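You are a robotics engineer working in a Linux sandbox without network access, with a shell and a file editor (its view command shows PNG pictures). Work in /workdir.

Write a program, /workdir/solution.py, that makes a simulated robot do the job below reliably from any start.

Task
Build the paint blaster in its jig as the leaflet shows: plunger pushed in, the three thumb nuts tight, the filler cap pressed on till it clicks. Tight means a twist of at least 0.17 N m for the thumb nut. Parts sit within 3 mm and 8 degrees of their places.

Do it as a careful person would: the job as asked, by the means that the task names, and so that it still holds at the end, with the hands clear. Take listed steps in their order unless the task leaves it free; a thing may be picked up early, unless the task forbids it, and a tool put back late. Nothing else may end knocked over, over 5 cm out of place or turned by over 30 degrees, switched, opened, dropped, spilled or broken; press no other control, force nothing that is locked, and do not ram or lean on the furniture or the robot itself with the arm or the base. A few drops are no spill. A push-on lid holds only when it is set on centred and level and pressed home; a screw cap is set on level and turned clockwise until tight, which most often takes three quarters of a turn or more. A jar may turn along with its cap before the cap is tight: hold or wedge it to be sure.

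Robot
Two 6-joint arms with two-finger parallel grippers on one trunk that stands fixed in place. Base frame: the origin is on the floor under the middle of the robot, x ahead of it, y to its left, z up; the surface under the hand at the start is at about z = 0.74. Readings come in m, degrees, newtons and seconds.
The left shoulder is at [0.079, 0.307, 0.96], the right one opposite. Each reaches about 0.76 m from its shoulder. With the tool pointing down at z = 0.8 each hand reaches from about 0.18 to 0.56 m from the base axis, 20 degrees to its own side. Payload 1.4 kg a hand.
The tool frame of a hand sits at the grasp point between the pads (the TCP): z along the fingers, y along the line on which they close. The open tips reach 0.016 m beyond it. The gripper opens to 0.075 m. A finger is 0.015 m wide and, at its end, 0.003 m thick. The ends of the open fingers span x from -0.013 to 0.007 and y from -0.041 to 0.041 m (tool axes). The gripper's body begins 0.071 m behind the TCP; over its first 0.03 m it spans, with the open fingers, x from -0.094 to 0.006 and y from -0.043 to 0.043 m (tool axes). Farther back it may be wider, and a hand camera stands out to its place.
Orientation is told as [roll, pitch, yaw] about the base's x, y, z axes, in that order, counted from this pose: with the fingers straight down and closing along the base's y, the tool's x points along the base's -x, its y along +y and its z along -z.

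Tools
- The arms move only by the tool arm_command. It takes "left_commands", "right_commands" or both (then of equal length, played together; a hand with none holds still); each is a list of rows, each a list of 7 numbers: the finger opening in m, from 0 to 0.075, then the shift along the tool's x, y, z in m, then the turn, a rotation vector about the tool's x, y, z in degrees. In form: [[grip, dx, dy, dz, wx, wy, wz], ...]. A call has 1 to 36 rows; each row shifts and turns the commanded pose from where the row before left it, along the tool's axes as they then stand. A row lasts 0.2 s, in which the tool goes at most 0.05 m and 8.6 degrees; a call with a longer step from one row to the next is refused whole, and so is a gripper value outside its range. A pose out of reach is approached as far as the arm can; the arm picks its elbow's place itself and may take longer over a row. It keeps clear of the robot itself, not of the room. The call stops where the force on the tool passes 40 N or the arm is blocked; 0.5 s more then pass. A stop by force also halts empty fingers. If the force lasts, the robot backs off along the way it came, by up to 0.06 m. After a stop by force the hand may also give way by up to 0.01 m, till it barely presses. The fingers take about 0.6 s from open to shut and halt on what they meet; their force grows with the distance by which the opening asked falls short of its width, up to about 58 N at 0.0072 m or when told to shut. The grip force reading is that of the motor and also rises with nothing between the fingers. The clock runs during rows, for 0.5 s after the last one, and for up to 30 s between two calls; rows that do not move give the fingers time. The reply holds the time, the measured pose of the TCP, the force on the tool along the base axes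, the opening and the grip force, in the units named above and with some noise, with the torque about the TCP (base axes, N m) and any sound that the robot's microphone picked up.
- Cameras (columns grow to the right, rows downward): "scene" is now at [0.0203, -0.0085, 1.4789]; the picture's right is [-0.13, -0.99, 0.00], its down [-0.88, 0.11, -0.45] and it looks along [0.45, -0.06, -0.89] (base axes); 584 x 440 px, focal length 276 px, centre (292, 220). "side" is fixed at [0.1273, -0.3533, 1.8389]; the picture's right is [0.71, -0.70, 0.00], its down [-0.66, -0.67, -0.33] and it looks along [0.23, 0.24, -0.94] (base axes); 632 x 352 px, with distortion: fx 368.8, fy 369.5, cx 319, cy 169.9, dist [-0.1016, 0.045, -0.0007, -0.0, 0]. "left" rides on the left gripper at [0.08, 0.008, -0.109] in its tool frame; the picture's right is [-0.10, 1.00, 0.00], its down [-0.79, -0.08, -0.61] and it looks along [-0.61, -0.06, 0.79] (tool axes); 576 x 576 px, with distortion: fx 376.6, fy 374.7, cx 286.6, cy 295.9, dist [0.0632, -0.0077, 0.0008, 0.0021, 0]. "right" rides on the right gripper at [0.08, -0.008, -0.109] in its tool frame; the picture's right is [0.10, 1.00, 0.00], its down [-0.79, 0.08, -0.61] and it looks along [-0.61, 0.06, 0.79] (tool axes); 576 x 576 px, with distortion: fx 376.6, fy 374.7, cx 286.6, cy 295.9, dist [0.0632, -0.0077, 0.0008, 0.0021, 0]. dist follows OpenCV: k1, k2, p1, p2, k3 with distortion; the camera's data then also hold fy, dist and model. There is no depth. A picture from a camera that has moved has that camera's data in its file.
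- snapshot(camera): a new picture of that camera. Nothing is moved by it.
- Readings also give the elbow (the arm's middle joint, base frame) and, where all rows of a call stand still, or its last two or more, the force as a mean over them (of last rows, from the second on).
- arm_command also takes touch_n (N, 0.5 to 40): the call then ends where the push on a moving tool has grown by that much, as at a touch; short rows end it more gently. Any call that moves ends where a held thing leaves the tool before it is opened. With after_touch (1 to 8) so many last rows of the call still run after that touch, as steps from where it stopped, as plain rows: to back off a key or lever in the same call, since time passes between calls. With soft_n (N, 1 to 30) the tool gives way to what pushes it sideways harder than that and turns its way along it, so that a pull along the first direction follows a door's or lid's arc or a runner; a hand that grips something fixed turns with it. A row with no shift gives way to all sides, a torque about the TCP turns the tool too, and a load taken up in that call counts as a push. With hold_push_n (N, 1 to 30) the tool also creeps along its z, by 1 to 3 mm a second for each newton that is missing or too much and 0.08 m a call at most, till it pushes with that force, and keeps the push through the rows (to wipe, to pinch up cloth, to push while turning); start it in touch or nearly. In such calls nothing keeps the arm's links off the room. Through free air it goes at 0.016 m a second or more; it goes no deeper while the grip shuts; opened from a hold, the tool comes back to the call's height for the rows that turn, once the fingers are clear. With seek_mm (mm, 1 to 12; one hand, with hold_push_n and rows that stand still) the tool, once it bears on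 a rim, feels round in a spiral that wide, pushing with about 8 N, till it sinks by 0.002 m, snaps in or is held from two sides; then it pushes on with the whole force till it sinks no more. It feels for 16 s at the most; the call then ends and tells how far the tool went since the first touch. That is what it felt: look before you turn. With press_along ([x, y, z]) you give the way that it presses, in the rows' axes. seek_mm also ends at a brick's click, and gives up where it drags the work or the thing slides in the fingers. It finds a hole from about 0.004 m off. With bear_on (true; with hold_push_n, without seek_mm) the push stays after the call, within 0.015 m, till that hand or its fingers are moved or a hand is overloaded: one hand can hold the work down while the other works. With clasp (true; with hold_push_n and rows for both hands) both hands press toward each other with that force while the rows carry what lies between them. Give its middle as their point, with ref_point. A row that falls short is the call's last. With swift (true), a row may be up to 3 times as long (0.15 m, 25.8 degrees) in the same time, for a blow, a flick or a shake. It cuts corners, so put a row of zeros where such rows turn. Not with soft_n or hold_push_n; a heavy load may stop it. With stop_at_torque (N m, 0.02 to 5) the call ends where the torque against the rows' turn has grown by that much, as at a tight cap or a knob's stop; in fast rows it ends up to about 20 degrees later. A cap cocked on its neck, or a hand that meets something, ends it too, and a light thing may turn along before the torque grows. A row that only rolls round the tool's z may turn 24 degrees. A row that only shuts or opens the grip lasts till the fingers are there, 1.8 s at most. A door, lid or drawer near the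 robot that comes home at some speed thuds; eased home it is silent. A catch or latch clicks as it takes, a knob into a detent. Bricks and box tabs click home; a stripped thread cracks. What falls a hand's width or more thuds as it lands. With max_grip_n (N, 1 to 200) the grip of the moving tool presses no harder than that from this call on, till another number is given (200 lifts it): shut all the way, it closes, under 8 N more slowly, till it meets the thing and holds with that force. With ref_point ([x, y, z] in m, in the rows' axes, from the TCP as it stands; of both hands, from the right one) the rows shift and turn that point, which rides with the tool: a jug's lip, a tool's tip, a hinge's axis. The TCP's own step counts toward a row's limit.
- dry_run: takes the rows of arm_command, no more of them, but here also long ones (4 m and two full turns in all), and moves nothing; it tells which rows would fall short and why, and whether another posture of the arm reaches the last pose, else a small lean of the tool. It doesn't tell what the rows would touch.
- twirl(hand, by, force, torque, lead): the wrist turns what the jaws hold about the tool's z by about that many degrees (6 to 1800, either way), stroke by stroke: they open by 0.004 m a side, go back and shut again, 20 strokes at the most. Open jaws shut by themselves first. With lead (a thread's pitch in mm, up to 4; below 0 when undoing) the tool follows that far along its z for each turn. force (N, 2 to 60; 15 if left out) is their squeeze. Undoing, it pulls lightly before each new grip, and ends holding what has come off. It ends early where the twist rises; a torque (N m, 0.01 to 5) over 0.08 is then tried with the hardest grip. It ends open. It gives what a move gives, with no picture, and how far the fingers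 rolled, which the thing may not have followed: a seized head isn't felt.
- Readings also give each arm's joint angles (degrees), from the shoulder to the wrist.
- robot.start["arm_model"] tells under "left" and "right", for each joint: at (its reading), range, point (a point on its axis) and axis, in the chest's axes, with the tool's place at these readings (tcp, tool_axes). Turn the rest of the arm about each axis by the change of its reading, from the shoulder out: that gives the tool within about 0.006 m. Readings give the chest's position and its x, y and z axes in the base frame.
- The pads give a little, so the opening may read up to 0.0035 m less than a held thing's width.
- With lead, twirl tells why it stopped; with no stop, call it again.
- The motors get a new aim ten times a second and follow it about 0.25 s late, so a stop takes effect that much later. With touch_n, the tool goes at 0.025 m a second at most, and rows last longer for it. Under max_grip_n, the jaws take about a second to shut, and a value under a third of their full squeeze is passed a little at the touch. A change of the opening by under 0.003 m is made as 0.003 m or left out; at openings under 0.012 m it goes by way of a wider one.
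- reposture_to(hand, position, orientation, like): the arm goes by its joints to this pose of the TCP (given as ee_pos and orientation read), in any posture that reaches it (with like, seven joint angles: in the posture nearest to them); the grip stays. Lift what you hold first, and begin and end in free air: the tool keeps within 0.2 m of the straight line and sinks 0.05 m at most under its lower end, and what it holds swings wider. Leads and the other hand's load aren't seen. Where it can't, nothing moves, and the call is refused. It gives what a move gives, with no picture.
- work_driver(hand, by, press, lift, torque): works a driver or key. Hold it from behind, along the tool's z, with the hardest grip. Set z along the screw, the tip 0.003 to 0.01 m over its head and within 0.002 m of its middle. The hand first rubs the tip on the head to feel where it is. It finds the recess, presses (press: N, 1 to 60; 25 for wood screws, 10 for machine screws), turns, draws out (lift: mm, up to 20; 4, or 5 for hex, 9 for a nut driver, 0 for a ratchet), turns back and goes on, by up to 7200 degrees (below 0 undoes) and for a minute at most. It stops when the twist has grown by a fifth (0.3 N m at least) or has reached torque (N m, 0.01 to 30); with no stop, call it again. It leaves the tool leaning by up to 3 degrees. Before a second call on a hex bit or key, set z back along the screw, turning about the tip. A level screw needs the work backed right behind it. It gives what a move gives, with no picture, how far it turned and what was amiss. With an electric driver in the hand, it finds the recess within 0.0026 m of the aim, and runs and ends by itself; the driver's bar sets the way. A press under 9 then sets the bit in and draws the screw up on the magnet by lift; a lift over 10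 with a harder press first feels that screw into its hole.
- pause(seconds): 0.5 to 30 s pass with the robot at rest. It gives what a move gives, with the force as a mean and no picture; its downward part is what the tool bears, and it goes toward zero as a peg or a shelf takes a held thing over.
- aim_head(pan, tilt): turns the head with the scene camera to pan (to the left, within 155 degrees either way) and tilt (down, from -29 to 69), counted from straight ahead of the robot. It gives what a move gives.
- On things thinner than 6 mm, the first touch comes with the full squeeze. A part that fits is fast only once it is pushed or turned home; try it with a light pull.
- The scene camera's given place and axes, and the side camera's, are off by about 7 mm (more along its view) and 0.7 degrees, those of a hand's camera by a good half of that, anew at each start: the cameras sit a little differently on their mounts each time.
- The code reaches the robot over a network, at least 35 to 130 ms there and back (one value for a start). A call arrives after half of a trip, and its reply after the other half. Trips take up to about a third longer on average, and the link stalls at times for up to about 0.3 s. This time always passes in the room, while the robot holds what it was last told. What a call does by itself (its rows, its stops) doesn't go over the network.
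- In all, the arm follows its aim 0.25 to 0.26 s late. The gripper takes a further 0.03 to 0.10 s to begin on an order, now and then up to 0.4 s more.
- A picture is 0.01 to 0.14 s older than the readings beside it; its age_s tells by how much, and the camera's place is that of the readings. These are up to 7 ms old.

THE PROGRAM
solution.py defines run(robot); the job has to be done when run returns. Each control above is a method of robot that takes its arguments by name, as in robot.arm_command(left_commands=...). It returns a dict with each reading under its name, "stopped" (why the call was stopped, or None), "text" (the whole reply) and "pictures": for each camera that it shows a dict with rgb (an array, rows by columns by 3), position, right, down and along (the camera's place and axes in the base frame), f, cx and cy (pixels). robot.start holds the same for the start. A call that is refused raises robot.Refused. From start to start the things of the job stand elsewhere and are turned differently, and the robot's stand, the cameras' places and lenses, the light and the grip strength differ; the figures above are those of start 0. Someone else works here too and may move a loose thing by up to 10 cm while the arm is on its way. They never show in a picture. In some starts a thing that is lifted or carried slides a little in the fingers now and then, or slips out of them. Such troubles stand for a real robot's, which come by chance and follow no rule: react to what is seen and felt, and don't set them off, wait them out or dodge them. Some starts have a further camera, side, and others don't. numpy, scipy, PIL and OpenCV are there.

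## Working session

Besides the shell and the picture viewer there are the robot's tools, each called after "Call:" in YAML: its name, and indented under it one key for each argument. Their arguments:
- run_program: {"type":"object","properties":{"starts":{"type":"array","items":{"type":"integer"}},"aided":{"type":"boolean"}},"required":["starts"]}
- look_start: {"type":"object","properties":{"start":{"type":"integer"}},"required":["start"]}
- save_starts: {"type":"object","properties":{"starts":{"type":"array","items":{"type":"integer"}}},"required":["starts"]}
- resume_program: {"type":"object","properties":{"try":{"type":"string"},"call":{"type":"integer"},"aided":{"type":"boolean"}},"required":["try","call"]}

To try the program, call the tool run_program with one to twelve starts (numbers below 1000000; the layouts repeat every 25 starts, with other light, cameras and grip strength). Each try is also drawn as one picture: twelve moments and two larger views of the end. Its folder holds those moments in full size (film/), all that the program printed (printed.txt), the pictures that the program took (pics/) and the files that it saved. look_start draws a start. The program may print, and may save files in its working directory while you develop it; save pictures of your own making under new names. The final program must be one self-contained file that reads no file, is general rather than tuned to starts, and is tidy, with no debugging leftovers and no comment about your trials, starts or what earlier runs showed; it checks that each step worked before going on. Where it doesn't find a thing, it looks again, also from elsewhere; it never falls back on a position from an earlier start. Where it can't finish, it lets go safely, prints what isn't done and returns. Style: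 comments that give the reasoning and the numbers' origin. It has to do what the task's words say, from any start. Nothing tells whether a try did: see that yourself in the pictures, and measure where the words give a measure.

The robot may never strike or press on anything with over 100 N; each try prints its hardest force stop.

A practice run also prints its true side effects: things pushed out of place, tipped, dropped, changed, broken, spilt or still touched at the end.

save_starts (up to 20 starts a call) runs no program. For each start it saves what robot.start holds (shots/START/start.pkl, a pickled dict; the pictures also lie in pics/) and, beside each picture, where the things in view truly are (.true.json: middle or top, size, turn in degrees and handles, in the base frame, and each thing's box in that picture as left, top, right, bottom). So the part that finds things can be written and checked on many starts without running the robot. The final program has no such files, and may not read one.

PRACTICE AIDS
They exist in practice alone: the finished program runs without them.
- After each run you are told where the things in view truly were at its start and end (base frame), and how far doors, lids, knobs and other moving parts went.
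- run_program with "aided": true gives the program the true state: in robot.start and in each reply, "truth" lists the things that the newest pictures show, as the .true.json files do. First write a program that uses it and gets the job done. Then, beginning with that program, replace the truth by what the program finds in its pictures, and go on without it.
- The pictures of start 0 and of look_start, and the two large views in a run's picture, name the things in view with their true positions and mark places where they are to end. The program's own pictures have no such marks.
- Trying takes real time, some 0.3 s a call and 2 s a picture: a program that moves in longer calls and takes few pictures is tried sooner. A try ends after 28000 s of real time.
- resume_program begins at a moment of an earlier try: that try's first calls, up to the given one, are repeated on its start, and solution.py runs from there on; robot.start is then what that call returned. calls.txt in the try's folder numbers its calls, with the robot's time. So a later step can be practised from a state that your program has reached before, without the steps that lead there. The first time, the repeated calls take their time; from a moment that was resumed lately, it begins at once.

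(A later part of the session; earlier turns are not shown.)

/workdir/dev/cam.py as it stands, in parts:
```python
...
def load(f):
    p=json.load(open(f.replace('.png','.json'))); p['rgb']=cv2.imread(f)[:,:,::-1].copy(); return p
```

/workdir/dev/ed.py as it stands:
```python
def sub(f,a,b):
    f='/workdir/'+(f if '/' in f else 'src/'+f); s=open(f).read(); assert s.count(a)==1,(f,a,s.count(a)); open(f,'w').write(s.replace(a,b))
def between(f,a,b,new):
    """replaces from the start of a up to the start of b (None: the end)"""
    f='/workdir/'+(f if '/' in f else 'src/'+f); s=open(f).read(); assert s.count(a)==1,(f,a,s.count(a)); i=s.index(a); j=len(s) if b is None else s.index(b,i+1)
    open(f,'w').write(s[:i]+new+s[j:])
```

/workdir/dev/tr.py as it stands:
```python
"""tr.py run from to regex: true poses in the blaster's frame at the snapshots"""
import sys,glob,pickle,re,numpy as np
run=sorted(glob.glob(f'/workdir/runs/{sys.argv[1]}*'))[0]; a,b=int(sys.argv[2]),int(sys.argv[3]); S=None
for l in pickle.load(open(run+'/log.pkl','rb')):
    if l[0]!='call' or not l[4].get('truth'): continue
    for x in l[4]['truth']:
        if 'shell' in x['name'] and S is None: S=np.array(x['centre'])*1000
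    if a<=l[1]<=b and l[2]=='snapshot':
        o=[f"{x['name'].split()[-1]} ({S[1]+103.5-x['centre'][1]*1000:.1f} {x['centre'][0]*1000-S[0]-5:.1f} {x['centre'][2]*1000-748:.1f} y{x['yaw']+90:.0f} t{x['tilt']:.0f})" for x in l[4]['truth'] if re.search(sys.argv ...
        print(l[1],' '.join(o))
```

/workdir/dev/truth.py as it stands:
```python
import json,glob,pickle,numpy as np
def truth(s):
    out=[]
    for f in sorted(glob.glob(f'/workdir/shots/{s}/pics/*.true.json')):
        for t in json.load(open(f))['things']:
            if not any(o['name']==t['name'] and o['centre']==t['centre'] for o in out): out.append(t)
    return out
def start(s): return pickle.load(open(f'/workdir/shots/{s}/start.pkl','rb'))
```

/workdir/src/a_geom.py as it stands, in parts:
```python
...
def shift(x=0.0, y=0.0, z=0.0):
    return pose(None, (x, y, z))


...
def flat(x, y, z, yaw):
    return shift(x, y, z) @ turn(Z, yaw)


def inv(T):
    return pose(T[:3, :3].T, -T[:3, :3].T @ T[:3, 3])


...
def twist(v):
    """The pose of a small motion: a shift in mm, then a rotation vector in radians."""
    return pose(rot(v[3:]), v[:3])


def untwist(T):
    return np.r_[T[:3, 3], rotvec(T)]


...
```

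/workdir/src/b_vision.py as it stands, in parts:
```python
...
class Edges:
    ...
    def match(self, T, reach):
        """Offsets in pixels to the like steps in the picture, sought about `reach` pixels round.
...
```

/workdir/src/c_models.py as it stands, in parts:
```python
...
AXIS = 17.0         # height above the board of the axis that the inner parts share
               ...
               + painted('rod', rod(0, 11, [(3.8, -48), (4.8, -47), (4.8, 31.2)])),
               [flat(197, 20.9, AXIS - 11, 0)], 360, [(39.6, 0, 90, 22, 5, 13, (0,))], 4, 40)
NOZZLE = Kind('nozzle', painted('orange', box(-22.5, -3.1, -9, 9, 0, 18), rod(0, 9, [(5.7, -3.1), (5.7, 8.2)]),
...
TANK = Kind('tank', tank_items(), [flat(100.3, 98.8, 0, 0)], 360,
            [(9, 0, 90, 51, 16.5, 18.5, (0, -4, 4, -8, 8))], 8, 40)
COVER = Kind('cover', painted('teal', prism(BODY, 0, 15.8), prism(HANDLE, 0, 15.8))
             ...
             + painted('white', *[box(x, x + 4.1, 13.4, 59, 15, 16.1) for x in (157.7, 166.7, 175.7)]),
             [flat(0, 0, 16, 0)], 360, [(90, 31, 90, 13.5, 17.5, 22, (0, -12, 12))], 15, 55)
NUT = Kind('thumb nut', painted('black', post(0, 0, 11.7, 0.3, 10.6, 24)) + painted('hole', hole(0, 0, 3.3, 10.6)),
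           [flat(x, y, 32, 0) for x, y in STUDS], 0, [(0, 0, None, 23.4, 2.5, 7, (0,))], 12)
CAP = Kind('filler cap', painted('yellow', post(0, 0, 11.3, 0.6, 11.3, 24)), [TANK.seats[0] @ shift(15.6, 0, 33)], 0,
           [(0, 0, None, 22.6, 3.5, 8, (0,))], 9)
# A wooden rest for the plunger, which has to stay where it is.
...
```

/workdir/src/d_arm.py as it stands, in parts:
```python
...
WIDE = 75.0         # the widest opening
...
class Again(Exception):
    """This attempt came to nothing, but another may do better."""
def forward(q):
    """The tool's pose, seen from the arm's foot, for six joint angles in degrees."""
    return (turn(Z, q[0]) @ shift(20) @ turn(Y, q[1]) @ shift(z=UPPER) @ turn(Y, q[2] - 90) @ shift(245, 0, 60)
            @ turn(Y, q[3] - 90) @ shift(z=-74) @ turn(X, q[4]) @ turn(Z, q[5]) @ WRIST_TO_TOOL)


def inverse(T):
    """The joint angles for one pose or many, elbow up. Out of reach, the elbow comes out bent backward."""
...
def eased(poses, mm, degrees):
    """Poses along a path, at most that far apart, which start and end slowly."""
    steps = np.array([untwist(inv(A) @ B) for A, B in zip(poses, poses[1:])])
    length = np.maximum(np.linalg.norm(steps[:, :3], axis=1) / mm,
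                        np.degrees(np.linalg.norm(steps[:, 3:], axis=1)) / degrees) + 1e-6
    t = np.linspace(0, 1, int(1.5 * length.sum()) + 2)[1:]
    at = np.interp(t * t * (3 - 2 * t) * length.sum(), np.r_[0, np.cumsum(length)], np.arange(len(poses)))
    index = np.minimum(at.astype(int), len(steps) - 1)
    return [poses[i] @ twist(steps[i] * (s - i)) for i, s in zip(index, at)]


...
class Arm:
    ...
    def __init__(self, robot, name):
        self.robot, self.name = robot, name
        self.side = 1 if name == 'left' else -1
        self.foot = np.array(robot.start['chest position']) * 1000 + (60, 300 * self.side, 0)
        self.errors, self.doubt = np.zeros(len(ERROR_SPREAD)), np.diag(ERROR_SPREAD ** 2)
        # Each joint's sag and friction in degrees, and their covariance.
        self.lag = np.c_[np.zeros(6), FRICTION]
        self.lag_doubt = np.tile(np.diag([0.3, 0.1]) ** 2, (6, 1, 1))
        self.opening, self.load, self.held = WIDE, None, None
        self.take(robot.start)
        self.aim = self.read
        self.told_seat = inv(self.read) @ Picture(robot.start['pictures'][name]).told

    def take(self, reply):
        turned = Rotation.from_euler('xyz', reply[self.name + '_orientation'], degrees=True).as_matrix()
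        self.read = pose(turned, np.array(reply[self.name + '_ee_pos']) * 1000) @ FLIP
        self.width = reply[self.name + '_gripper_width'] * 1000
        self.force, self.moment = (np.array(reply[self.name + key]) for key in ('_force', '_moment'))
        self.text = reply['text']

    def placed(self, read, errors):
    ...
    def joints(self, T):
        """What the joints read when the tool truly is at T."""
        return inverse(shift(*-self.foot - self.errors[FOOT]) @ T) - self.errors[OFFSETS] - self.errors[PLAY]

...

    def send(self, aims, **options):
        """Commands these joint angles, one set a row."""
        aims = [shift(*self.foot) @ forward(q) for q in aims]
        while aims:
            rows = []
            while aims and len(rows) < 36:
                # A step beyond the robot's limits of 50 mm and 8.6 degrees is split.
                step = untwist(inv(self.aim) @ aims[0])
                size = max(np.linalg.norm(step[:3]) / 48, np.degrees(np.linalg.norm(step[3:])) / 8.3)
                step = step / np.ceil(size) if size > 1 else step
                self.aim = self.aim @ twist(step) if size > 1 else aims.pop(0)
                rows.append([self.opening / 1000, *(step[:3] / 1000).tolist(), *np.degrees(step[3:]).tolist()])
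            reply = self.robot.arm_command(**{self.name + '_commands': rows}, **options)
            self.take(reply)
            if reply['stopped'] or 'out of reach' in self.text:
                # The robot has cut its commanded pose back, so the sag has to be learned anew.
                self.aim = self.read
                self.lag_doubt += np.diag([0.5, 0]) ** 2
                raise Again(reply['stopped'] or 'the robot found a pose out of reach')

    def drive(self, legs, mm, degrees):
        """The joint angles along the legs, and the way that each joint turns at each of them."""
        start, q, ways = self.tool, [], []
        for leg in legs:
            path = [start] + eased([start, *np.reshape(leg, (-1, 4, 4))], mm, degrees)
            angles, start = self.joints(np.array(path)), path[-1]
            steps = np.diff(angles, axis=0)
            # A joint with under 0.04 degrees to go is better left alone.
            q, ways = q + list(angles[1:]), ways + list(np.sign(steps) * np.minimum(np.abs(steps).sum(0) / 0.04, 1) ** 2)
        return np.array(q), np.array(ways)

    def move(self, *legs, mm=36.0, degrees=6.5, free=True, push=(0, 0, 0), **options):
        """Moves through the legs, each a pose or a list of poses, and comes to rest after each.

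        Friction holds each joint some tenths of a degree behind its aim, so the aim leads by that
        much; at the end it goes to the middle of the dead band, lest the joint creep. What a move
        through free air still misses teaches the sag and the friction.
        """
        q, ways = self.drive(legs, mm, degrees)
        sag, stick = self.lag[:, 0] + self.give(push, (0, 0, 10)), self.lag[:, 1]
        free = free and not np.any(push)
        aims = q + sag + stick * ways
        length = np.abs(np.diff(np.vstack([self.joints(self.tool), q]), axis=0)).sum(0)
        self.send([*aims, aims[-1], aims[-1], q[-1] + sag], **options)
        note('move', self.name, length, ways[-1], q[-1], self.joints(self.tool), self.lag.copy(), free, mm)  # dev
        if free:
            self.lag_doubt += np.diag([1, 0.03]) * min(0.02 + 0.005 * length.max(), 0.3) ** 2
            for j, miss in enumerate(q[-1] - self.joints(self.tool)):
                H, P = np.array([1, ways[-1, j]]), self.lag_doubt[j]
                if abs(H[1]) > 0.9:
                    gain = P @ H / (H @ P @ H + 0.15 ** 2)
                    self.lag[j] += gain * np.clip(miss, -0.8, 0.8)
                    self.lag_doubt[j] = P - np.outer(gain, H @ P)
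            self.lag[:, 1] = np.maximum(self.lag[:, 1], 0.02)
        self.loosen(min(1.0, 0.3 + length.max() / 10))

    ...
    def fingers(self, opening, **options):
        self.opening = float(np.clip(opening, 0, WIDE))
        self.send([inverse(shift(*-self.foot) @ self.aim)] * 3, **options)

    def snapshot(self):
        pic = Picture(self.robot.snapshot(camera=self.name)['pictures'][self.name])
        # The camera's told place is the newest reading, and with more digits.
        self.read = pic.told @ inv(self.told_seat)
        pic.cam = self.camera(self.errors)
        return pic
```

```bash
cd /workdir; for d in runs/013* runs/015* runs/016* runs/017* runs/019* runs/020*; do echo $d $(stat -c %y $d/film.png | cut -c12-19) $(ls $d/pics | wc -l) $(tail -1 $d/calls.txt | cut -c1-60); done; ls runs/020_start13; python - <<'E'
import pickle,re
L=pickle.load(open('/workdir/runs/020_start13/log.pkl','rb'))
for l in L:
    if l[0]=='call' and 483<=l[1]<=492: print(l[1],[x for x in l[4]['text'].split('\n') if not re.match('left_|right_|chest|head|truth',x)], [k for k in l[4] if not k.startswith(('left','right'))])
for l in L:
    if l[0]=='call' and 339<=l[1]<=346: print(l[1],l[4]['time_s'],len(l[3].get('left_commands',[])))
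E
cat runs/020_start13/printed.txt | tail -5; python dev/tr.py 020 491 495 'tank|shell|cover'
```

```text
runs/013_start26 00:00:00 16 8 10.8 s snapshot
runs/013_start27 00:00:00 42 37 70.7 s arm_command
runs/013_start30 00:00:00 42 37 76.3 s arm_command
runs/013_start34 00:00:00 42 37 74.2 s arm_command
runs/013_start37 00:00:00 42 37 73.1 s arm_command
runs/013_start39 00:00:00 42 37 70.3 s arm_command
runs/013_start41 00:00:00 42 37 69.3 s arm_command
runs/013_start44 00:00:00 42 37 70.2 s arm_command
runs/015_start5 00:00:00 86 160 231.4 s arm_command
runs/015_start8 00:00:00 86 161 242.9 s arm_command
runs/016_start5 00:00:00 8 70 152.1 s arm_command
runs/016_start8 00:00:00 8 70 156.6 s arm_command
runs/017_start13 00:00:00 128 246 663.1 s arm_command
runs/019_start13 00:00:00 182 315 675.1 s arm_command
runs/020_start13 00:00:00 52 496 1053.0 s arm_command
calls.txt
film
film.png
log.pkl
pics
printed.txt
solution.py
483 ['time_s: 1029.2', "left joints allow a turn about the tool's z of: [50.0, -190.0]"] ['stopped', 'text', 'time_s', 'chest position', 'chest axes', 'head pan, tilt', 'truth']
484 ['time_s: 1031.3', "left joints allow a turn about the tool's z of: [50.0, -190.0]"] ['stopped', 'text', 'time_s', 'chest position', 'chest axes', 'head pan, tilt', 'truth']
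485 ['time_s: 1032.7', "left joints allow a turn about the tool's z of: [50.0, -190.0]"] ['stopped', 'text', 'time_s', 'chest position', 'chest axes', 'head pan, tilt', 'truth']
486 ['time_s: 1034.1', "left joints allow a turn about the tool's z of: [50.0, -190.0]"] ['stopped', 'text', 'time_s', 'chest position', 'chest axes', 'head pan, tilt', 'truth']
487 ['time_s: 1035.6', "left joints allow a turn about the tool's z of: [50.0, -190.0]"] ['stopped', 'text', 'time_s', 'chest position', 'chest axes', 'head pan, tilt', 'truth']
488 ['time_s: 1037.0', "left joints allow a turn about the tool's z of: [50.0, -190.0]", 'heard: snap'] ['stopped', 'text', 'time_s', 'chest position', 'chest axes', 'head pan, tilt', 'heard', 'truth']
489 ['time_s: 1038.5', "left joints allow a turn about the tool's z of: [50.0, -190.0]"] ['stopped', 'text', 'time_s', 'chest position', 'chest axes', 'head pan, tilt', 'truth']
490 ['time_s: 1039.9', "left joints allow a turn about the tool's z of: [50.0, -190.0]"] ['stopped', 'text', 'time_s', 'chest position', 'chest axes', 'head pan, tilt', 'truth']
491 ['taken'] ['stopped', 'text', 'taken', 'truth']
492 ['time_s: 1042.0', "left joints allow a turn about the tool's z of: [50.0, -190.0]"] ['stopped', 'text', 'time_s', 'chest position', 'chest axes', 'head pan, tilt', 'truth']
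339 715.3 15
340 717.3 3
341 720.9 15
342 722.4 4
343 723.7 3
344 727.3 15
345 729.2 3
346 732.8 15
calls 496 cpu 11
491 tank (99.5 94.0 21.0 y2 t0) cover (104.5 -5.0 31.0 y0 t0) shell (104.5 -5.0 23.0 y0 t0)
495 tank (99.5 94.0 21.0 y2 t0) cover (104.5 -5.0 31.0 y0 t0) shell (104.5 -5.0 23.0 y0 t0)
```

```bash
cd /workdir/dev; python - <<'E'
from ed import *
between('d_arm.py',"    t = np.linspace(0, 1, int(1.5","    index = np.minimum(at",'''    rows = np.arange(np.ceil(length.sum() + min(length.sum(), 2)))
    speed = np.minimum(np.minimum(rows, rows[::-1]) + 1, 2.5)
    at = np.interp(np.cumsum(speed) / speed.sum() * length.sum(), np.r_[0, np.cumsum(length)], np.arange(len(poses)))
''')
sub('d_arm.py',"self.opening, self.load, self.held = WIDE, None, None","self.opening, self.heard = WIDE, ''\n        # The part in the fingers, the grasp on it, and its pose in the tool frame.\n        self.load = self.grasp = self.held = None")
sub('d_arm.py',"        self.text = reply['text']\n","        self.heard += str(reply.get('heard') or '')\n")
between('d_arm.py',"    def send(self","    def move(self",'''    def send(self, aims, **options):
        """Commands these (joint angles, opening) pairs, one a row."""
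        aims = [(shift(*self.foot) @ forward(q), opening) for q, opening in aims]
        while aims:
            rows = []
            while aims and len(rows) < 36:
                # A step beyond the robot's limits of 50 mm and 8.6 degrees (thrice that if swift) is split.
                step, self.opening = untwist(inv(self.aim) @ aims[0][0]), float(np.clip(aims[0][1], 0, WIDE))
                size = max(np.linalg.norm(step[:3]) / 49, np.degrees(np.linalg.norm(step[3:])) / 8.5)
                size /= 3 if options.get('swift') else 1
                step = step / np.ceil(size) if size > 1 else step
                self.aim = self.aim @ twist(step) if size > 1 else aims.pop(0)[0]
                rows.append([self.opening / 1000, *(step[:3] / 1000).tolist(), *np.degrees(step[3:]).tolist()])
            reply = self.robot.arm_command(**{self.name + '_commands': rows}, **options)
            self.take(reply)
            if reply['stopped'] or 'out of reach' in reply['text']:
                # The robot has cut its commanded pose back, so the sag has to be learned anew.
                self.aim = self.read
                self.lag_doubt += np.diag([0.5, 0]) ** 2
                raise Again(reply['stopped'] or 'the robot found a pose out of reach')

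    def drive(self, legs, mm, degrees):
        """For each row along the legs: the joint angles, the way that each joint turns, and the opening."""
        start, opening = self.tool, self.opening
        rows = [(self.joints(start), np.zeros(6), opening)]
        for leg in legs:
            if np.isscalar(leg):
                # The arm follows a quarter of a second late: a row lets it arrive before the fingers move.
                opening = leg
                rows += [rows[-1], (*rows[-1][:2], opening)]
                continue
            path = [start] + eased([start, *np.reshape(leg, (-1, 4, 4))], mm, degrees)
            angles, start = self.joints(np.array(path)), path[-1]
            steps = np.diff(angles, axis=0)
            # A joint with under 0.04 degrees to go is better left alone.
            ways = np.sign(steps) * np.minimum(np.abs(steps).sum(0) / 0.04, 1) ** 2
            rows += [(q, way, opening) for q, way in zip(angles[1:], ways)]
        return map(np.array, zip(*rows[1:]))

''')
sub('d_arm.py','mm=36.0, degrees=6.5,','mm=42.0, degrees=7.5,')
sub('d_arm.py','each a pose or a list of poses, and comes','each a pose, a list of poses or an opening, and comes')
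sub('d_arm.py','q, ways = self.drive(','q, ways, openings = self.drive(')
sub('d_arm.py','''        aims = q + sag + stick * ways
''','''        aims = list(zip(q + sag + stick * ways, openings))
''')
sub('d_arm.py','self.send([*aims, aims[-1], aims[-1], q[-1] + sag], **options)','self.send([*aims, aims[-1], aims[-1], (q[-1] + sag, openings[-1])], **options)')
between('d_arm.py',"        self.opening = float(np.clip(opening, 0, WIDE))\n        self.send","    def snapshot",'''        self.send([(inverse(shift(*-self.foot) @ self.aim), opening)] * 2, **options)

''')
sub('c_models.py','''[flat(197, 20.9, AXIS - 11, 0)], 360, [(39.6, 0, 90, 22, 5, 13, (0,))], 4, 40)''','''[flat(197.2, 20.9, AXIS - 11, 0)], 360,
               [(39.6, 0, 90, 22, 5, 13, (0,)), (39.6, 0, 90, 22, 13, 17.5, (0,)),
                (-5, 0, 90, 9.6, 7.5, 11, (0, -22, 18))], 4, 40)''')
sub('c_models.py','''[(9, 0, 90, 51, 16.5, 18.5, (0, -4, 4, -8, 8))], 8, 40)''','''[(9, 0, 90, 49.5, 16.5, 18.5, (0, -4, 4, -8, 8)), (15.6, 0, None, 15.8, 37, 39.5, (0,))], 8, 40)''')
sub('c_models.py','''[flat(0, 0, 16, 0)], 360, [(90, 31, 90, 13.5, 17.5, 22, (0, -12, 12))], 15, 55)''','''[flat(0, 0, 16.5, 0)], 360, [(90, 31, 90, 15, 17.5, 22, (0, -12, 12))], 15, 55)''')
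sub('c_models.py','''[TANK.seats[0] @ shift(15.6, 0, 33)], 0,
           [(0, 0, None, 22.6, 3.5, 8, (0,))], 9)''','''[TANK.seats[0] @ shift(15.6, 0, 34)], 0,
           [(0, 0, None, 23, 4.5, 8, (0,))], 8, 40)''')
E
python - <<'E'
import pickle
L=pickle.load(open('/workdir/runs/020_start13/log.pkl','rb')); print([l[4]['heard'] for l in L if l[0]=='call' and 'heard' in l[4]])
for l in L:
    if l[0]=='call' and l[1]==495: print([(x['name'],x['size'],x['foot_top_z']) for x in l[4]['truth']])
E
python -c "
from truth import *
print([(x['name'],x['size'],x['foot_top_z']) for x in truth(13)])"
```

```text
['snap']
[('pump cylinder', [0.08, 0.028, 0.028], [0.751, 0.779]), ('blaster plunger', [0.096, 0.022, 0.022], [0.751, 0.778]), ('valve block', [0.035, 0.05, 0.025], [0.751, 0.776]), ('blaster barrel', [0.074, 0.016, 0.016], [0.74, 0.756]), ('nozzle', [0.045, 0.018, 0.018], [0.756, 0.774]), ('blaster trigger', [0.016, 0.063, 0.012], [0.759, 0.771]), ('air chamber', [0.022, 0.042, 0.026], [0.751, 0.777]), ('blaster tank', [0.096, 0.062, 0.042], [0.748, 0.79]), ('blaster cover', [0.233, 0.15, 0.027], [0.765, 0.792]), ('filler cap', [0.023, 0.023, 0.012], [0.782, 0.794]), ('thumb nut', [0.024, 0.024, 0.011], [0.785, 0.796]), ('thumb nut', [0.024, 0.024, 0.011], [0.74, 0.751]), ('thumb nut', [0.024, 0.024, 0.011], [0.74, 0.751]), ('studded blaster shell', [0.233, 0.15, 0.045], [0.748, 0.793]), ('blaster leaflet', [0.42, 0.193, 0.265], [0.74, 1.005]), ('plunger rest', [0.124, 0.064, 0.011], [0.74, 0.751])]
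[('pump cylinder', [0.08, 0.028, 0.028], [0.74, 0.768]), ('blaster plunger', [0.096, 0.022, 0.022], [0.734, 0.763]), ('valve block', [0.035, 0.05, 0.025], [0.74, 0.765]), ('blaster barrel', [0.074, 0.016, 0.016], [0.74, 0.756]), ('nozzle', [0.045, 0.018, 0.018], [0.74, 0.758]), ('blaster trigger', [0.016, 0.063, 0.012], [0.74, 0.752]), ('trigger spring', [0.022, 0.013, 0.013], [0.74, 0.753]), ('air chamber', [0.022, 0.042, 0.026], [0.74, 0.766]), ('blaster tank', [0.096, 0.062, 0.042], [0.74, 0.782]), ('blaster cover', [0.233, 0.15, 0.027], [0.74, 0.767]), ('filler cap', [0.023, 0.023, 0.012], [0.74, 0.752]), ('thumb nut', [0.024, 0.024, 0.011], [0.74, 0.751]), ('thumb nut', [0.024, 0.024, 0.011], [0.74, 0.751]), ('thumb nut', [0.024, 0.024, 0.011], [0.74, 0.751]), ('studded blaster shell', [0.233, 0.15, 0.045], [0.748, 0.793])]
```

```bash
cd /workdir; ls; wc -l src/*.py dev/*.py; cat src/a_geom.py
```

```text
bak
dev
pics
runs
shots
solution.py
src
start0
tmp
   140 src/a_geom.py
   409 src/b_vision.py
   163 src/c_models.py
   231 src/d_arm.py
   158 src/e_bench.py
    96 src/f_find.py
   137 src/g_plan.py
   190 src/h_handle.py
    76 dev/ba.py
    13 dev/build.py
    13 dev/cam.py
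     6 dev/ed.py
    27 dev/err2.py
    23 dev/errfit.py
    18 dev/exp_base.py
    37 dev/fingerfit.py
    10 dev/fric.py
    52 dev/hooks.py
    35 dev/kin.py
   111 dev/lib.py
    14 dev/mont.py
   214 dev/old_vision.py
    12 dev/p.py
    66 dev/partfit.py
     9 dev/parts_data.py
    13 dev/rect.py
    51 dev/shellfit.py
    40 dev/shellfit2.py
    19 dev/stiff.py
    31 dev/sweep.py
    13 dev/t.py
    25 dev/t2.py
    21 dev/t3.py
    15 dev/t4.py
    27 dev/t5.py
    10 dev/tr.py
     8 dev/truth.py
    14 dev/x_fric.py
    22 dev/x_keep.py
    28 dev/x_stiff.py
    19 dev/x_survey.py
    36 dev/x_try.py
  2652 total
import functools

import cv2
import numpy as np
from scipy.spatial.transform import Rotation

# ---------------------------------------------------------------------------------------------
# Geometry. All lengths are in mm and all poses are 4 x 4 matrices; only Arm talks in metres.
# ---------------------------------------------------------------------------------------------
X, Y, Z = np.eye(3)


def unit(v):
    v = np.asarray(v, float)
    return v / np.maximum(np.linalg.norm(v, axis=-1, keepdims=True), 1e-12)


def rot(v):
    """Rotation matrix of a rotation vector in radians."""
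    return cv2.Rodrigues(np.array(v, float))[0]


def rotvec(R):
    return Rotation.from_matrix(R[:3, :3]).as_rotvec()


def pose(R=None, p=(0, 0, 0)):
    T = np.eye(4)
    T[:3, 3] = p
    if R is not None:
        T[:3, :3] = R
    return T


def shift(x=0.0, y=0.0, z=0.0):
    return pose(None, (x, y, z))


def turn(axis, degrees):
    return pose(rot(unit(axis) * np.radians(degrees)))


def flat(x, y, z, yaw):
    return shift(x, y, z) @ turn(Z, yaw)


def inv(T):
    return pose(T[:3, :3].T, -T[:3, :3].T @ T[:3, 3])


def apply(T, P):
    return np.asarray(P, float) @ T[:3, :3].T + T[:3, 3]


def twist(v):
    """The pose of a small motion: a shift in mm, then a rotation vector in radians."""
    return pose(rot(v[3:]), v[:3])


def untwist(T):
    return np.r_[T[:3, 3], rotvec(T)]


def yaw_of(T):
    return np.degrees(np.arctan2(T[1, 0], T[0, 0]))


def tilt_of(T):
    return np.degrees(np.arccos(np.clip(T[2, 2], -1, 1)))


def wrap(degrees, period=360.0):
    return (degrees + period / 2) % period - period / 2


def gap(A, B):
    """Distance in mm and angle in degrees between two poses."""
    d = untwist(inv(A) @ B)
    return np.linalg.norm(d[:3]), np.degrees(np.linalg.norm(d[3:]))


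def square_up(R):
    u, _, vt = np.linalg.svd(np.array(R, float))
    return u @ vt


# A solid is convex and given as a stack of rings of points: an array (rings, corners, 3).
def prism(outline, z0, z1):
    o = np.array(outline, float)
    return np.array([np.c_[o, np.full(len(o), z)] for z in (z0, z1)])


def box(x0, x1, y0, y1, z0, z1):
    return prism([(x0, y0), (x1, y0), (x1, y1), (x0, y1)], z0, z1)


def lathe(x, y, profile, n=16, phase=0.0):
    """Round solid about a vertical axis; the profile lists (radius, height)."""
    a = (np.arange(n) + phase) * 2 * np.pi / n
    return np.array([np.c_[x + r * np.cos(a), y + r * np.sin(a), np.full(n, z)] for r, z in profile])


def post(x, y, r, z0, z1, n=16):
    return lathe(x, y, [(r, z0), (r, z1)], n)


def along_x(solid):
    """Lay a solid down, so that its z becomes x (and its x, y become y, z)."""
    return solid[..., [2, 0, 1]]


def inset(outline, d):
    o = np.array(outline, float)
    t = unit(np.roll(o, -1, 0) - o)
    n = np.c_[-t[:, 1], t[:, 0]]
    m = np.roll(n, 1, 0)
    return o + d * (n + m) / (1 + (n * m).sum(1))[:, None]


def walls(outline, thick, z0, z1, notches=()):
    """Walls inside an anticlockwise outline. A notch is (side, axis, from, to, sill height)."""
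    o, i = np.array(outline, float), inset(outline, thick)
    out = []
    for k in range(len(o)):
        k1 = (k + 1) % len(o)
        a, b = o[k], i[k]
        for _, axis, c0, c1, sill in [n for n in notches if n[0] == k]:
            for c, top in ((c0, z1), (c1, sill)):
                a1, b1 = a.copy(), b.copy()
                a1[axis] = b1[axis] = c
                out.append(prism([a, a1, b1, b], z0, top))
                a, b = a1, b1
        out.append(prism([a, o[k1], i[k1], b], z0, z1))
    return out


def pocket(x, y, dx, dy, z0, z1, thick, yaw=0.0):
    """Low walls round an opening of dx by dy with its middle at x, y."""
    a, b = dx / 2 + thick, dy / 2 + thick
    return [apply(flat(x, y, 0, yaw), s) for s in walls([(-a, -b), (a, -b), (a, b), (-a, b)], thick, z0, z1)]
```

```bash
cd /workdir; cat src/d_arm.py
```

```text
# ---------------------------------------------------------------------------------------------
# The arms. Link lengths and joint ranges are those of robot.start['arm_model']; both arms are
# alike once the joints are counted the same way round.
# ---------------------------------------------------------------------------------------------
UPPER, FORE, BEND = 264.0, 252.24, 13.76      # the elbow is straight when it reads BEND degrees
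FLIP = pose(np.diag([-1.0, 1.0, -1.0]))       # the tool's axes when the fingers point straight down
WRIST_TO_TOOL = shift(-44, 0, -166.3) @ FLIP
# The joints keep 5 degrees off their stops, and the elbow 22 off the straight, where it loses control.
LOWEST, HIGHEST = np.array([(-110, -83, 36, -83, -83, -113), (110, 113, 170, 83, 83, 113)], float)
WIDE = 75.0         # the widest opening
CRUISE = TABLE + 72     # the studs end 52 above the table; hand and load travel 20 higher
# What the readings don't know: joint offsets (degrees), the place of the arm's foot (mm), the
# camera's seat (mm, radians) and the play in the gears (degrees), which is new after every move.
ERROR_SPREAD = np.r_[[3.0] * 6, [12.0] * 3, spread_of(4.5, 0.45), [0.16] * 6]
# Measured by pressing on the board: the joints' stiffness in N m a radian, and their friction in degrees.
STIFFNESS = np.array([80, 80, 80, 10, 10, 10])
FRICTION = (0.3, 0.48, 0.25, 0.35, 0.28, 0.28)
OFFSETS, FOOT, SEAT, PLAY = slice(0, 6), slice(6, 9), slice(9, 15), slice(15, 21)


    """This attempt came to nothing, but another may do better."""


def forward(q):
    """The tool's pose, seen from the arm's foot, for six joint angles in degrees."""
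    return (turn(Z, q[0]) @ shift(20) @ turn(Y, q[1]) @ shift(z=UPPER) @ turn(Y, q[2] - 90) @ shift(245, 0, 60)
            @ turn(Y, q[3] - 90) @ shift(z=-74) @ turn(X, q[4]) @ turn(Z, q[5]) @ WRIST_TO_TOOL)


def inverse(T):
    """The joint angles for one pose or many, elbow up. Out of reach, the elbow comes out bent backward."""
    x, y, z = np.moveaxis(T @ inv(WRIST_TO_TOOL), (-2, -1), (0, 1))[:3]
    swing = np.arctan2(y[3], x[3])
    x, y = x * np.cos(swing) + y * np.sin(swing), y * np.cos(swing) - x * np.sin(swing)
    pitch = np.arctan2(x[2], z[2])
    out, up = x[3] + 74 * np.sin(pitch) - 20, z[3] + 74 * np.cos(pitch)
    c = (out ** 2 + up ** 2 - UPPER ** 2 - FORE ** 2) / (2 * UPPER * FORE)
    elbow = np.arccos(np.clip(c, -1, 1)) + np.minimum(1 - c, 0)
    lean = np.arctan2(out, up) - np.arctan2(FORE * np.sin(elbow), UPPER + FORE * np.cos(elbow))
    q = np.stack([swing, lean, elbow, pitch - lean - elbow, -np.arcsin(y[2]), np.arctan2(y[0], y[1])], -1)
    return np.degrees(q) + (0, 0, BEND, 180 - BEND, 0, 0)


def eased(poses, mm, degrees):
    """Poses along a path, at most that far apart, which start and end slowly."""
    steps = np.array([untwist(inv(A) @ B) for A, B in zip(poses, poses[1:])])
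    length = np.maximum(np.linalg.norm(steps[:, :3], axis=1) / mm,
                        np.degrees(np.linalg.norm(steps[:, 3:], axis=1)) / degrees) + 1e-6
    rows = np.arange(np.ceil(length.sum() + min(length.sum(), 2)))
    speed = np.minimum(np.minimum(rows, rows[::-1]) + 1, 2.5)
    at = np.interp(np.cumsum(speed) / speed.sum() * length.sum(), np.r_[0, np.cumsum(length)], np.arange(len(poses)))
    index = np.minimum(at.astype(int), len(steps) - 1)
    return [poses[i] @ twist(steps[i] * (s - i)) for i, s in zip(index, at)]


def slopes_of(predict, errors):
    back, probes = inv(predict(errors)), np.diag(ERROR_SPREAD * 1e-4)
    return np.array([untwist(back @ predict(errors + e)) for e in probes]).T / probes.diagonal()


def tool_at(p, yaw, lean=0.0, roll=0.0):
    """The tool at p with its camera behind it as seen along yaw, and the fingers leaning forward."""
    return flat(*p, yaw) @ turn(Y, -lean) @ turn(X, roll) @ FLIP


class Arm:
    """One arm with its camera. It takes and gives true poses in the world, and learns its own errors."""

    def __init__(self, robot, name):
        self.robot, self.name = robot, name
        self.side = 1 if name == 'left' else -1
        self.foot = np.array(robot.start['chest position']) * 1000 + (60, 300 * self.side, 0)
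        self.errors, self.doubt = np.zeros(len(ERROR_SPREAD)), np.diag(ERROR_SPREAD ** 2)
        # Each joint's sag and friction in degrees, and their covariance.
        self.lag = np.c_[np.zeros(6), FRICTION]
        self.lag_doubt = np.tile(np.diag([0.3, 0.1]) ** 2, (6, 1, 1))
        self.opening, self.heard = WIDE, ''
        # The part in the fingers, the grasp on it, and its pose in the tool frame.
        self.load = self.grasp = self.held = None
        self.take(robot.start)
        self.aim = self.read
        self.told_seat = inv(self.read) @ Picture(robot.start['pictures'][name]).told

    def take(self, reply):
        turned = Rotation.from_euler('xyz', reply[self.name + '_orientation'], degrees=True).as_matrix()
        self.read = pose(turned, np.array(reply[self.name + '_ee_pos']) * 1000) @ FLIP
        self.width = reply[self.name + '_gripper_width'] * 1000
        self.force, self.moment = (np.array(reply[self.name + key]) for key in ('_force', '_moment'))
        self.heard += str(reply.get('heard') or '')

    def placed(self, read, errors):
        q = inverse(shift(*-self.foot) @ read) + errors[OFFSETS] + errors[PLAY]
        return shift(*self.foot + errors[FOOT]) @ forward(q)

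    @property
    def tool(self):
        return self.placed(self.read, self.errors)

    def seat(self, errors=None):
        """The camera's pose in the tool frame."""
        return self.told_seat @ twist((self.errors if errors is None else errors)[SEAT])

    def joints(self, T):
        """What the joints read when the tool truly is at T."""
        return inverse(shift(*-self.foot - self.errors[FOOT]) @ T) - self.errors[OFFSETS] - self.errors[PLAY]

    def slack(self, T):
        """Degrees that the joints have to spare at T; below zero it is out of reach."""
        q = self.joints(T)
        return np.minimum(q - LOWEST, HIGHEST - q).min(-1)

    def camera(self, errors):
        return self.placed(self.read, errors) @ self.seat(errors)

    def bearing(self, p):
        return np.degrees(np.arctan2(p[1] - self.foot[1], p[0] - self.foot[0]))

    def facing(self, swing, out, z, lean=0.0):
        """The tool that far out from the foot, with its wrist straight."""
        return tool_at(apply(flat(*self.foot[:2], z, swing), (out, 0, 0)), swing, lean)

    def spread(self, predict):
        """The standard deviations of a pose that `predict` tells from the errors."""
        H = slopes_of(predict, self.errors)
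        return np.sqrt((H @ self.doubt @ H.T).diagonal())

    def learn(self, predict, seen, cover):
        """Iterated Kalman step: such a pose was seen, with that covariance."""
        x = self.errors
        for _ in range(3):
            H = slopes_of(predict, x)
            gain = self.doubt @ H.T @ np.linalg.inv(H @ self.doubt @ H.T + cover)
            x = self.errors + gain @ (untwist(inv(predict(x)) @ seen) + H @ (x - self.errors))
        self.errors, self.doubt = x, self.doubt - gain @ H @ self.doubt

    def touched(self, z):
        """Learns from the finger tips resting lightly on that level."""
        tips = np.array([(x, y * self.width, 16) for x in (-11, 7) for y in (-0.5, 0.5)])
        tip = shift(*tips[apply(self.tool, tips)[:, 2].argmin()])
        # The tips are felt about half a mm before they are seen to touch.
        seen = shift(*(self.tool @ tip)[:2, 3], z + 0.5)
        say('touched', (self.tool @ tip)[2, 3] - z - 0.5)  # dev
        self.learn(lambda e: shift(*(self.placed(self.read, e) @ tip)[:3, 3]), seen, np.diag([1e4, 1e4, 0.3 ** 2, 1, 1, 1]))

    def loosen(self, share):
        """After a move, that share of the play is unknown again."""
        keep = np.ones(len(self.errors))
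        keep[PLAY] = np.sqrt(1 - share)
        self.errors = self.errors * keep
        self.doubt = self.doubt * np.outer(keep, keep) + np.diag((1 - keep ** 2) * ERROR_SPREAD ** 2)

    def send(self, aims, **options):
        """Commands these (joint angles, opening) pairs, one a row."""
        aims = [(shift(*self.foot) @ forward(q), opening) for q, opening in aims]
        while aims:
            rows = []
            while aims and len(rows) < 36:
                # A step beyond the robot's limits of 50 mm and 8.6 degrees (thrice that if swift) is split.
                step, self.opening = untwist(inv(self.aim) @ aims[0][0]), float(np.clip(aims[0][1], 0, WIDE))
                size = max(np.linalg.norm(step[:3]) / 49, np.degrees(np.linalg.norm(step[3:])) / 8.5)
                size /= 3 if options.get('swift') else 1
                step = step / np.ceil(size) if size > 1 else step
                self.aim = self.aim @ twist(step) if size > 1 else aims.pop(0)[0]
                rows.append([self.opening / 1000, *(step[:3] / 1000).tolist(), *np.degrees(step[3:]).tolist()])
            reply = self.robot.arm_command(**{self.name + '_commands': rows}, **options)
            self.take(reply)
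            if reply['stopped'] or 'out of reach' in reply['text']:
                # The robot has cut its commanded pose back, so the sag has to be learned anew.
                self.aim = self.read
                self.lag_doubt += np.diag([0.5, 0]) ** 2
                raise Again(reply['stopped'] or 'the robot found a pose out of reach')

    def drive(self, legs, mm, degrees):
        """For each row along the legs: the joint angles, the way that each joint turns, and the opening."""
        start, opening = self.tool, self.opening
        rows = [(self.joints(start), np.zeros(6), opening)]
        for leg in legs:
            if np.isscalar(leg):
                # The arm follows a quarter of a second late: a row lets it arrive before the fingers move.
                opening = leg
                rows += [rows[-1], (*rows[-1][:2], opening)]
                continue
            path = [start] + eased([start, *np.reshape(leg, (-1, 4, 4))], mm, degrees)
            angles, start = self.joints(np.array(path)), path[-1]
            steps = np.diff(angles, axis=0)
            # A joint with under 0.04 degrees to go is better left alone.
            ways = np.sign(steps) * np.minimum(np.abs(steps).sum(0) / 0.04, 1) ** 2
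            rows += [(q, way, opening) for q, way in zip(angles[1:], ways)]
        return map(np.array, zip(*rows[1:]))

    def move(self, *legs, mm=42.0, degrees=7.5, free=True, push=(0, 0, 0), **options):
        """Moves through the legs, each a pose, a list of poses or an opening, and comes to rest after each.

        Friction holds each joint some tenths of a degree behind its aim, so the aim leads by that
        much; at the end it goes to the middle of the dead band, lest the joint creep. What a move
        through free air still misses teaches the sag and the friction.
        """
        q, ways, openings = self.drive(legs, mm, degrees)
        sag, stick = self.lag[:, 0] + self.give(push, (0, 0, 10)), self.lag[:, 1]
        free = free and not np.any(push)
        aims = list(zip(q + sag + stick * ways, openings))
        length = np.abs(np.diff(np.vstack([self.joints(self.tool), q]), axis=0)).sum(0)
        self.send([*aims, aims[-1], aims[-1], (q[-1] + sag, openings[-1])], **options)
        note('move', self.name, length, ways[-1], q[-1], self.joints(self.tool), self.lag.copy(), free, mm)  # dev
        if free:
            self.lag_doubt += np.diag([1, 0.03]) * min(0.02 + 0.005 * length.max(), 0.3) ** 2
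            for j, miss in enumerate(q[-1] - self.joints(self.tool)):
                H, P = np.array([1, ways[-1, j]]), self.lag_doubt[j]
                if abs(H[1]) > 0.9:
                    gain = P @ H / (H @ P @ H + 0.15 ** 2)
                    self.lag[j] += gain * np.clip(miss, -0.8, 0.8)
                    self.lag_doubt[j] = P - np.outer(gain, H @ P)
            self.lag[:, 1] = np.maximum(self.lag[:, 1], 0.02)
        self.loosen(min(1.0, 0.3 + length.max() / 10))

    def give(self, force, point):
        """How far each joint's aim must lie beyond it for that force (N) at a point in the tool frame."""
        q = self.joints(self.tool)
        slopes = np.array([apply(forward(q + d), point) - apply(forward(q), point) for d in np.eye(6) * 1e-3])
        return np.degrees(np.degrees(slopes @ force) / STIFFNESS)

    def fingers(self, opening, **options):
        self.send([(inverse(shift(*-self.foot) @ self.aim), opening)] * 2, **options)

    def snapshot(self):
        pic = Picture(self.robot.snapshot(camera=self.name)['pictures'][self.name])
        # The camera's told place is the newest reading, and with more digits.
        self.read = pic.told @ inv(self.told_seat)
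        pic.cam = self.camera(self.errors)
        return pic
```

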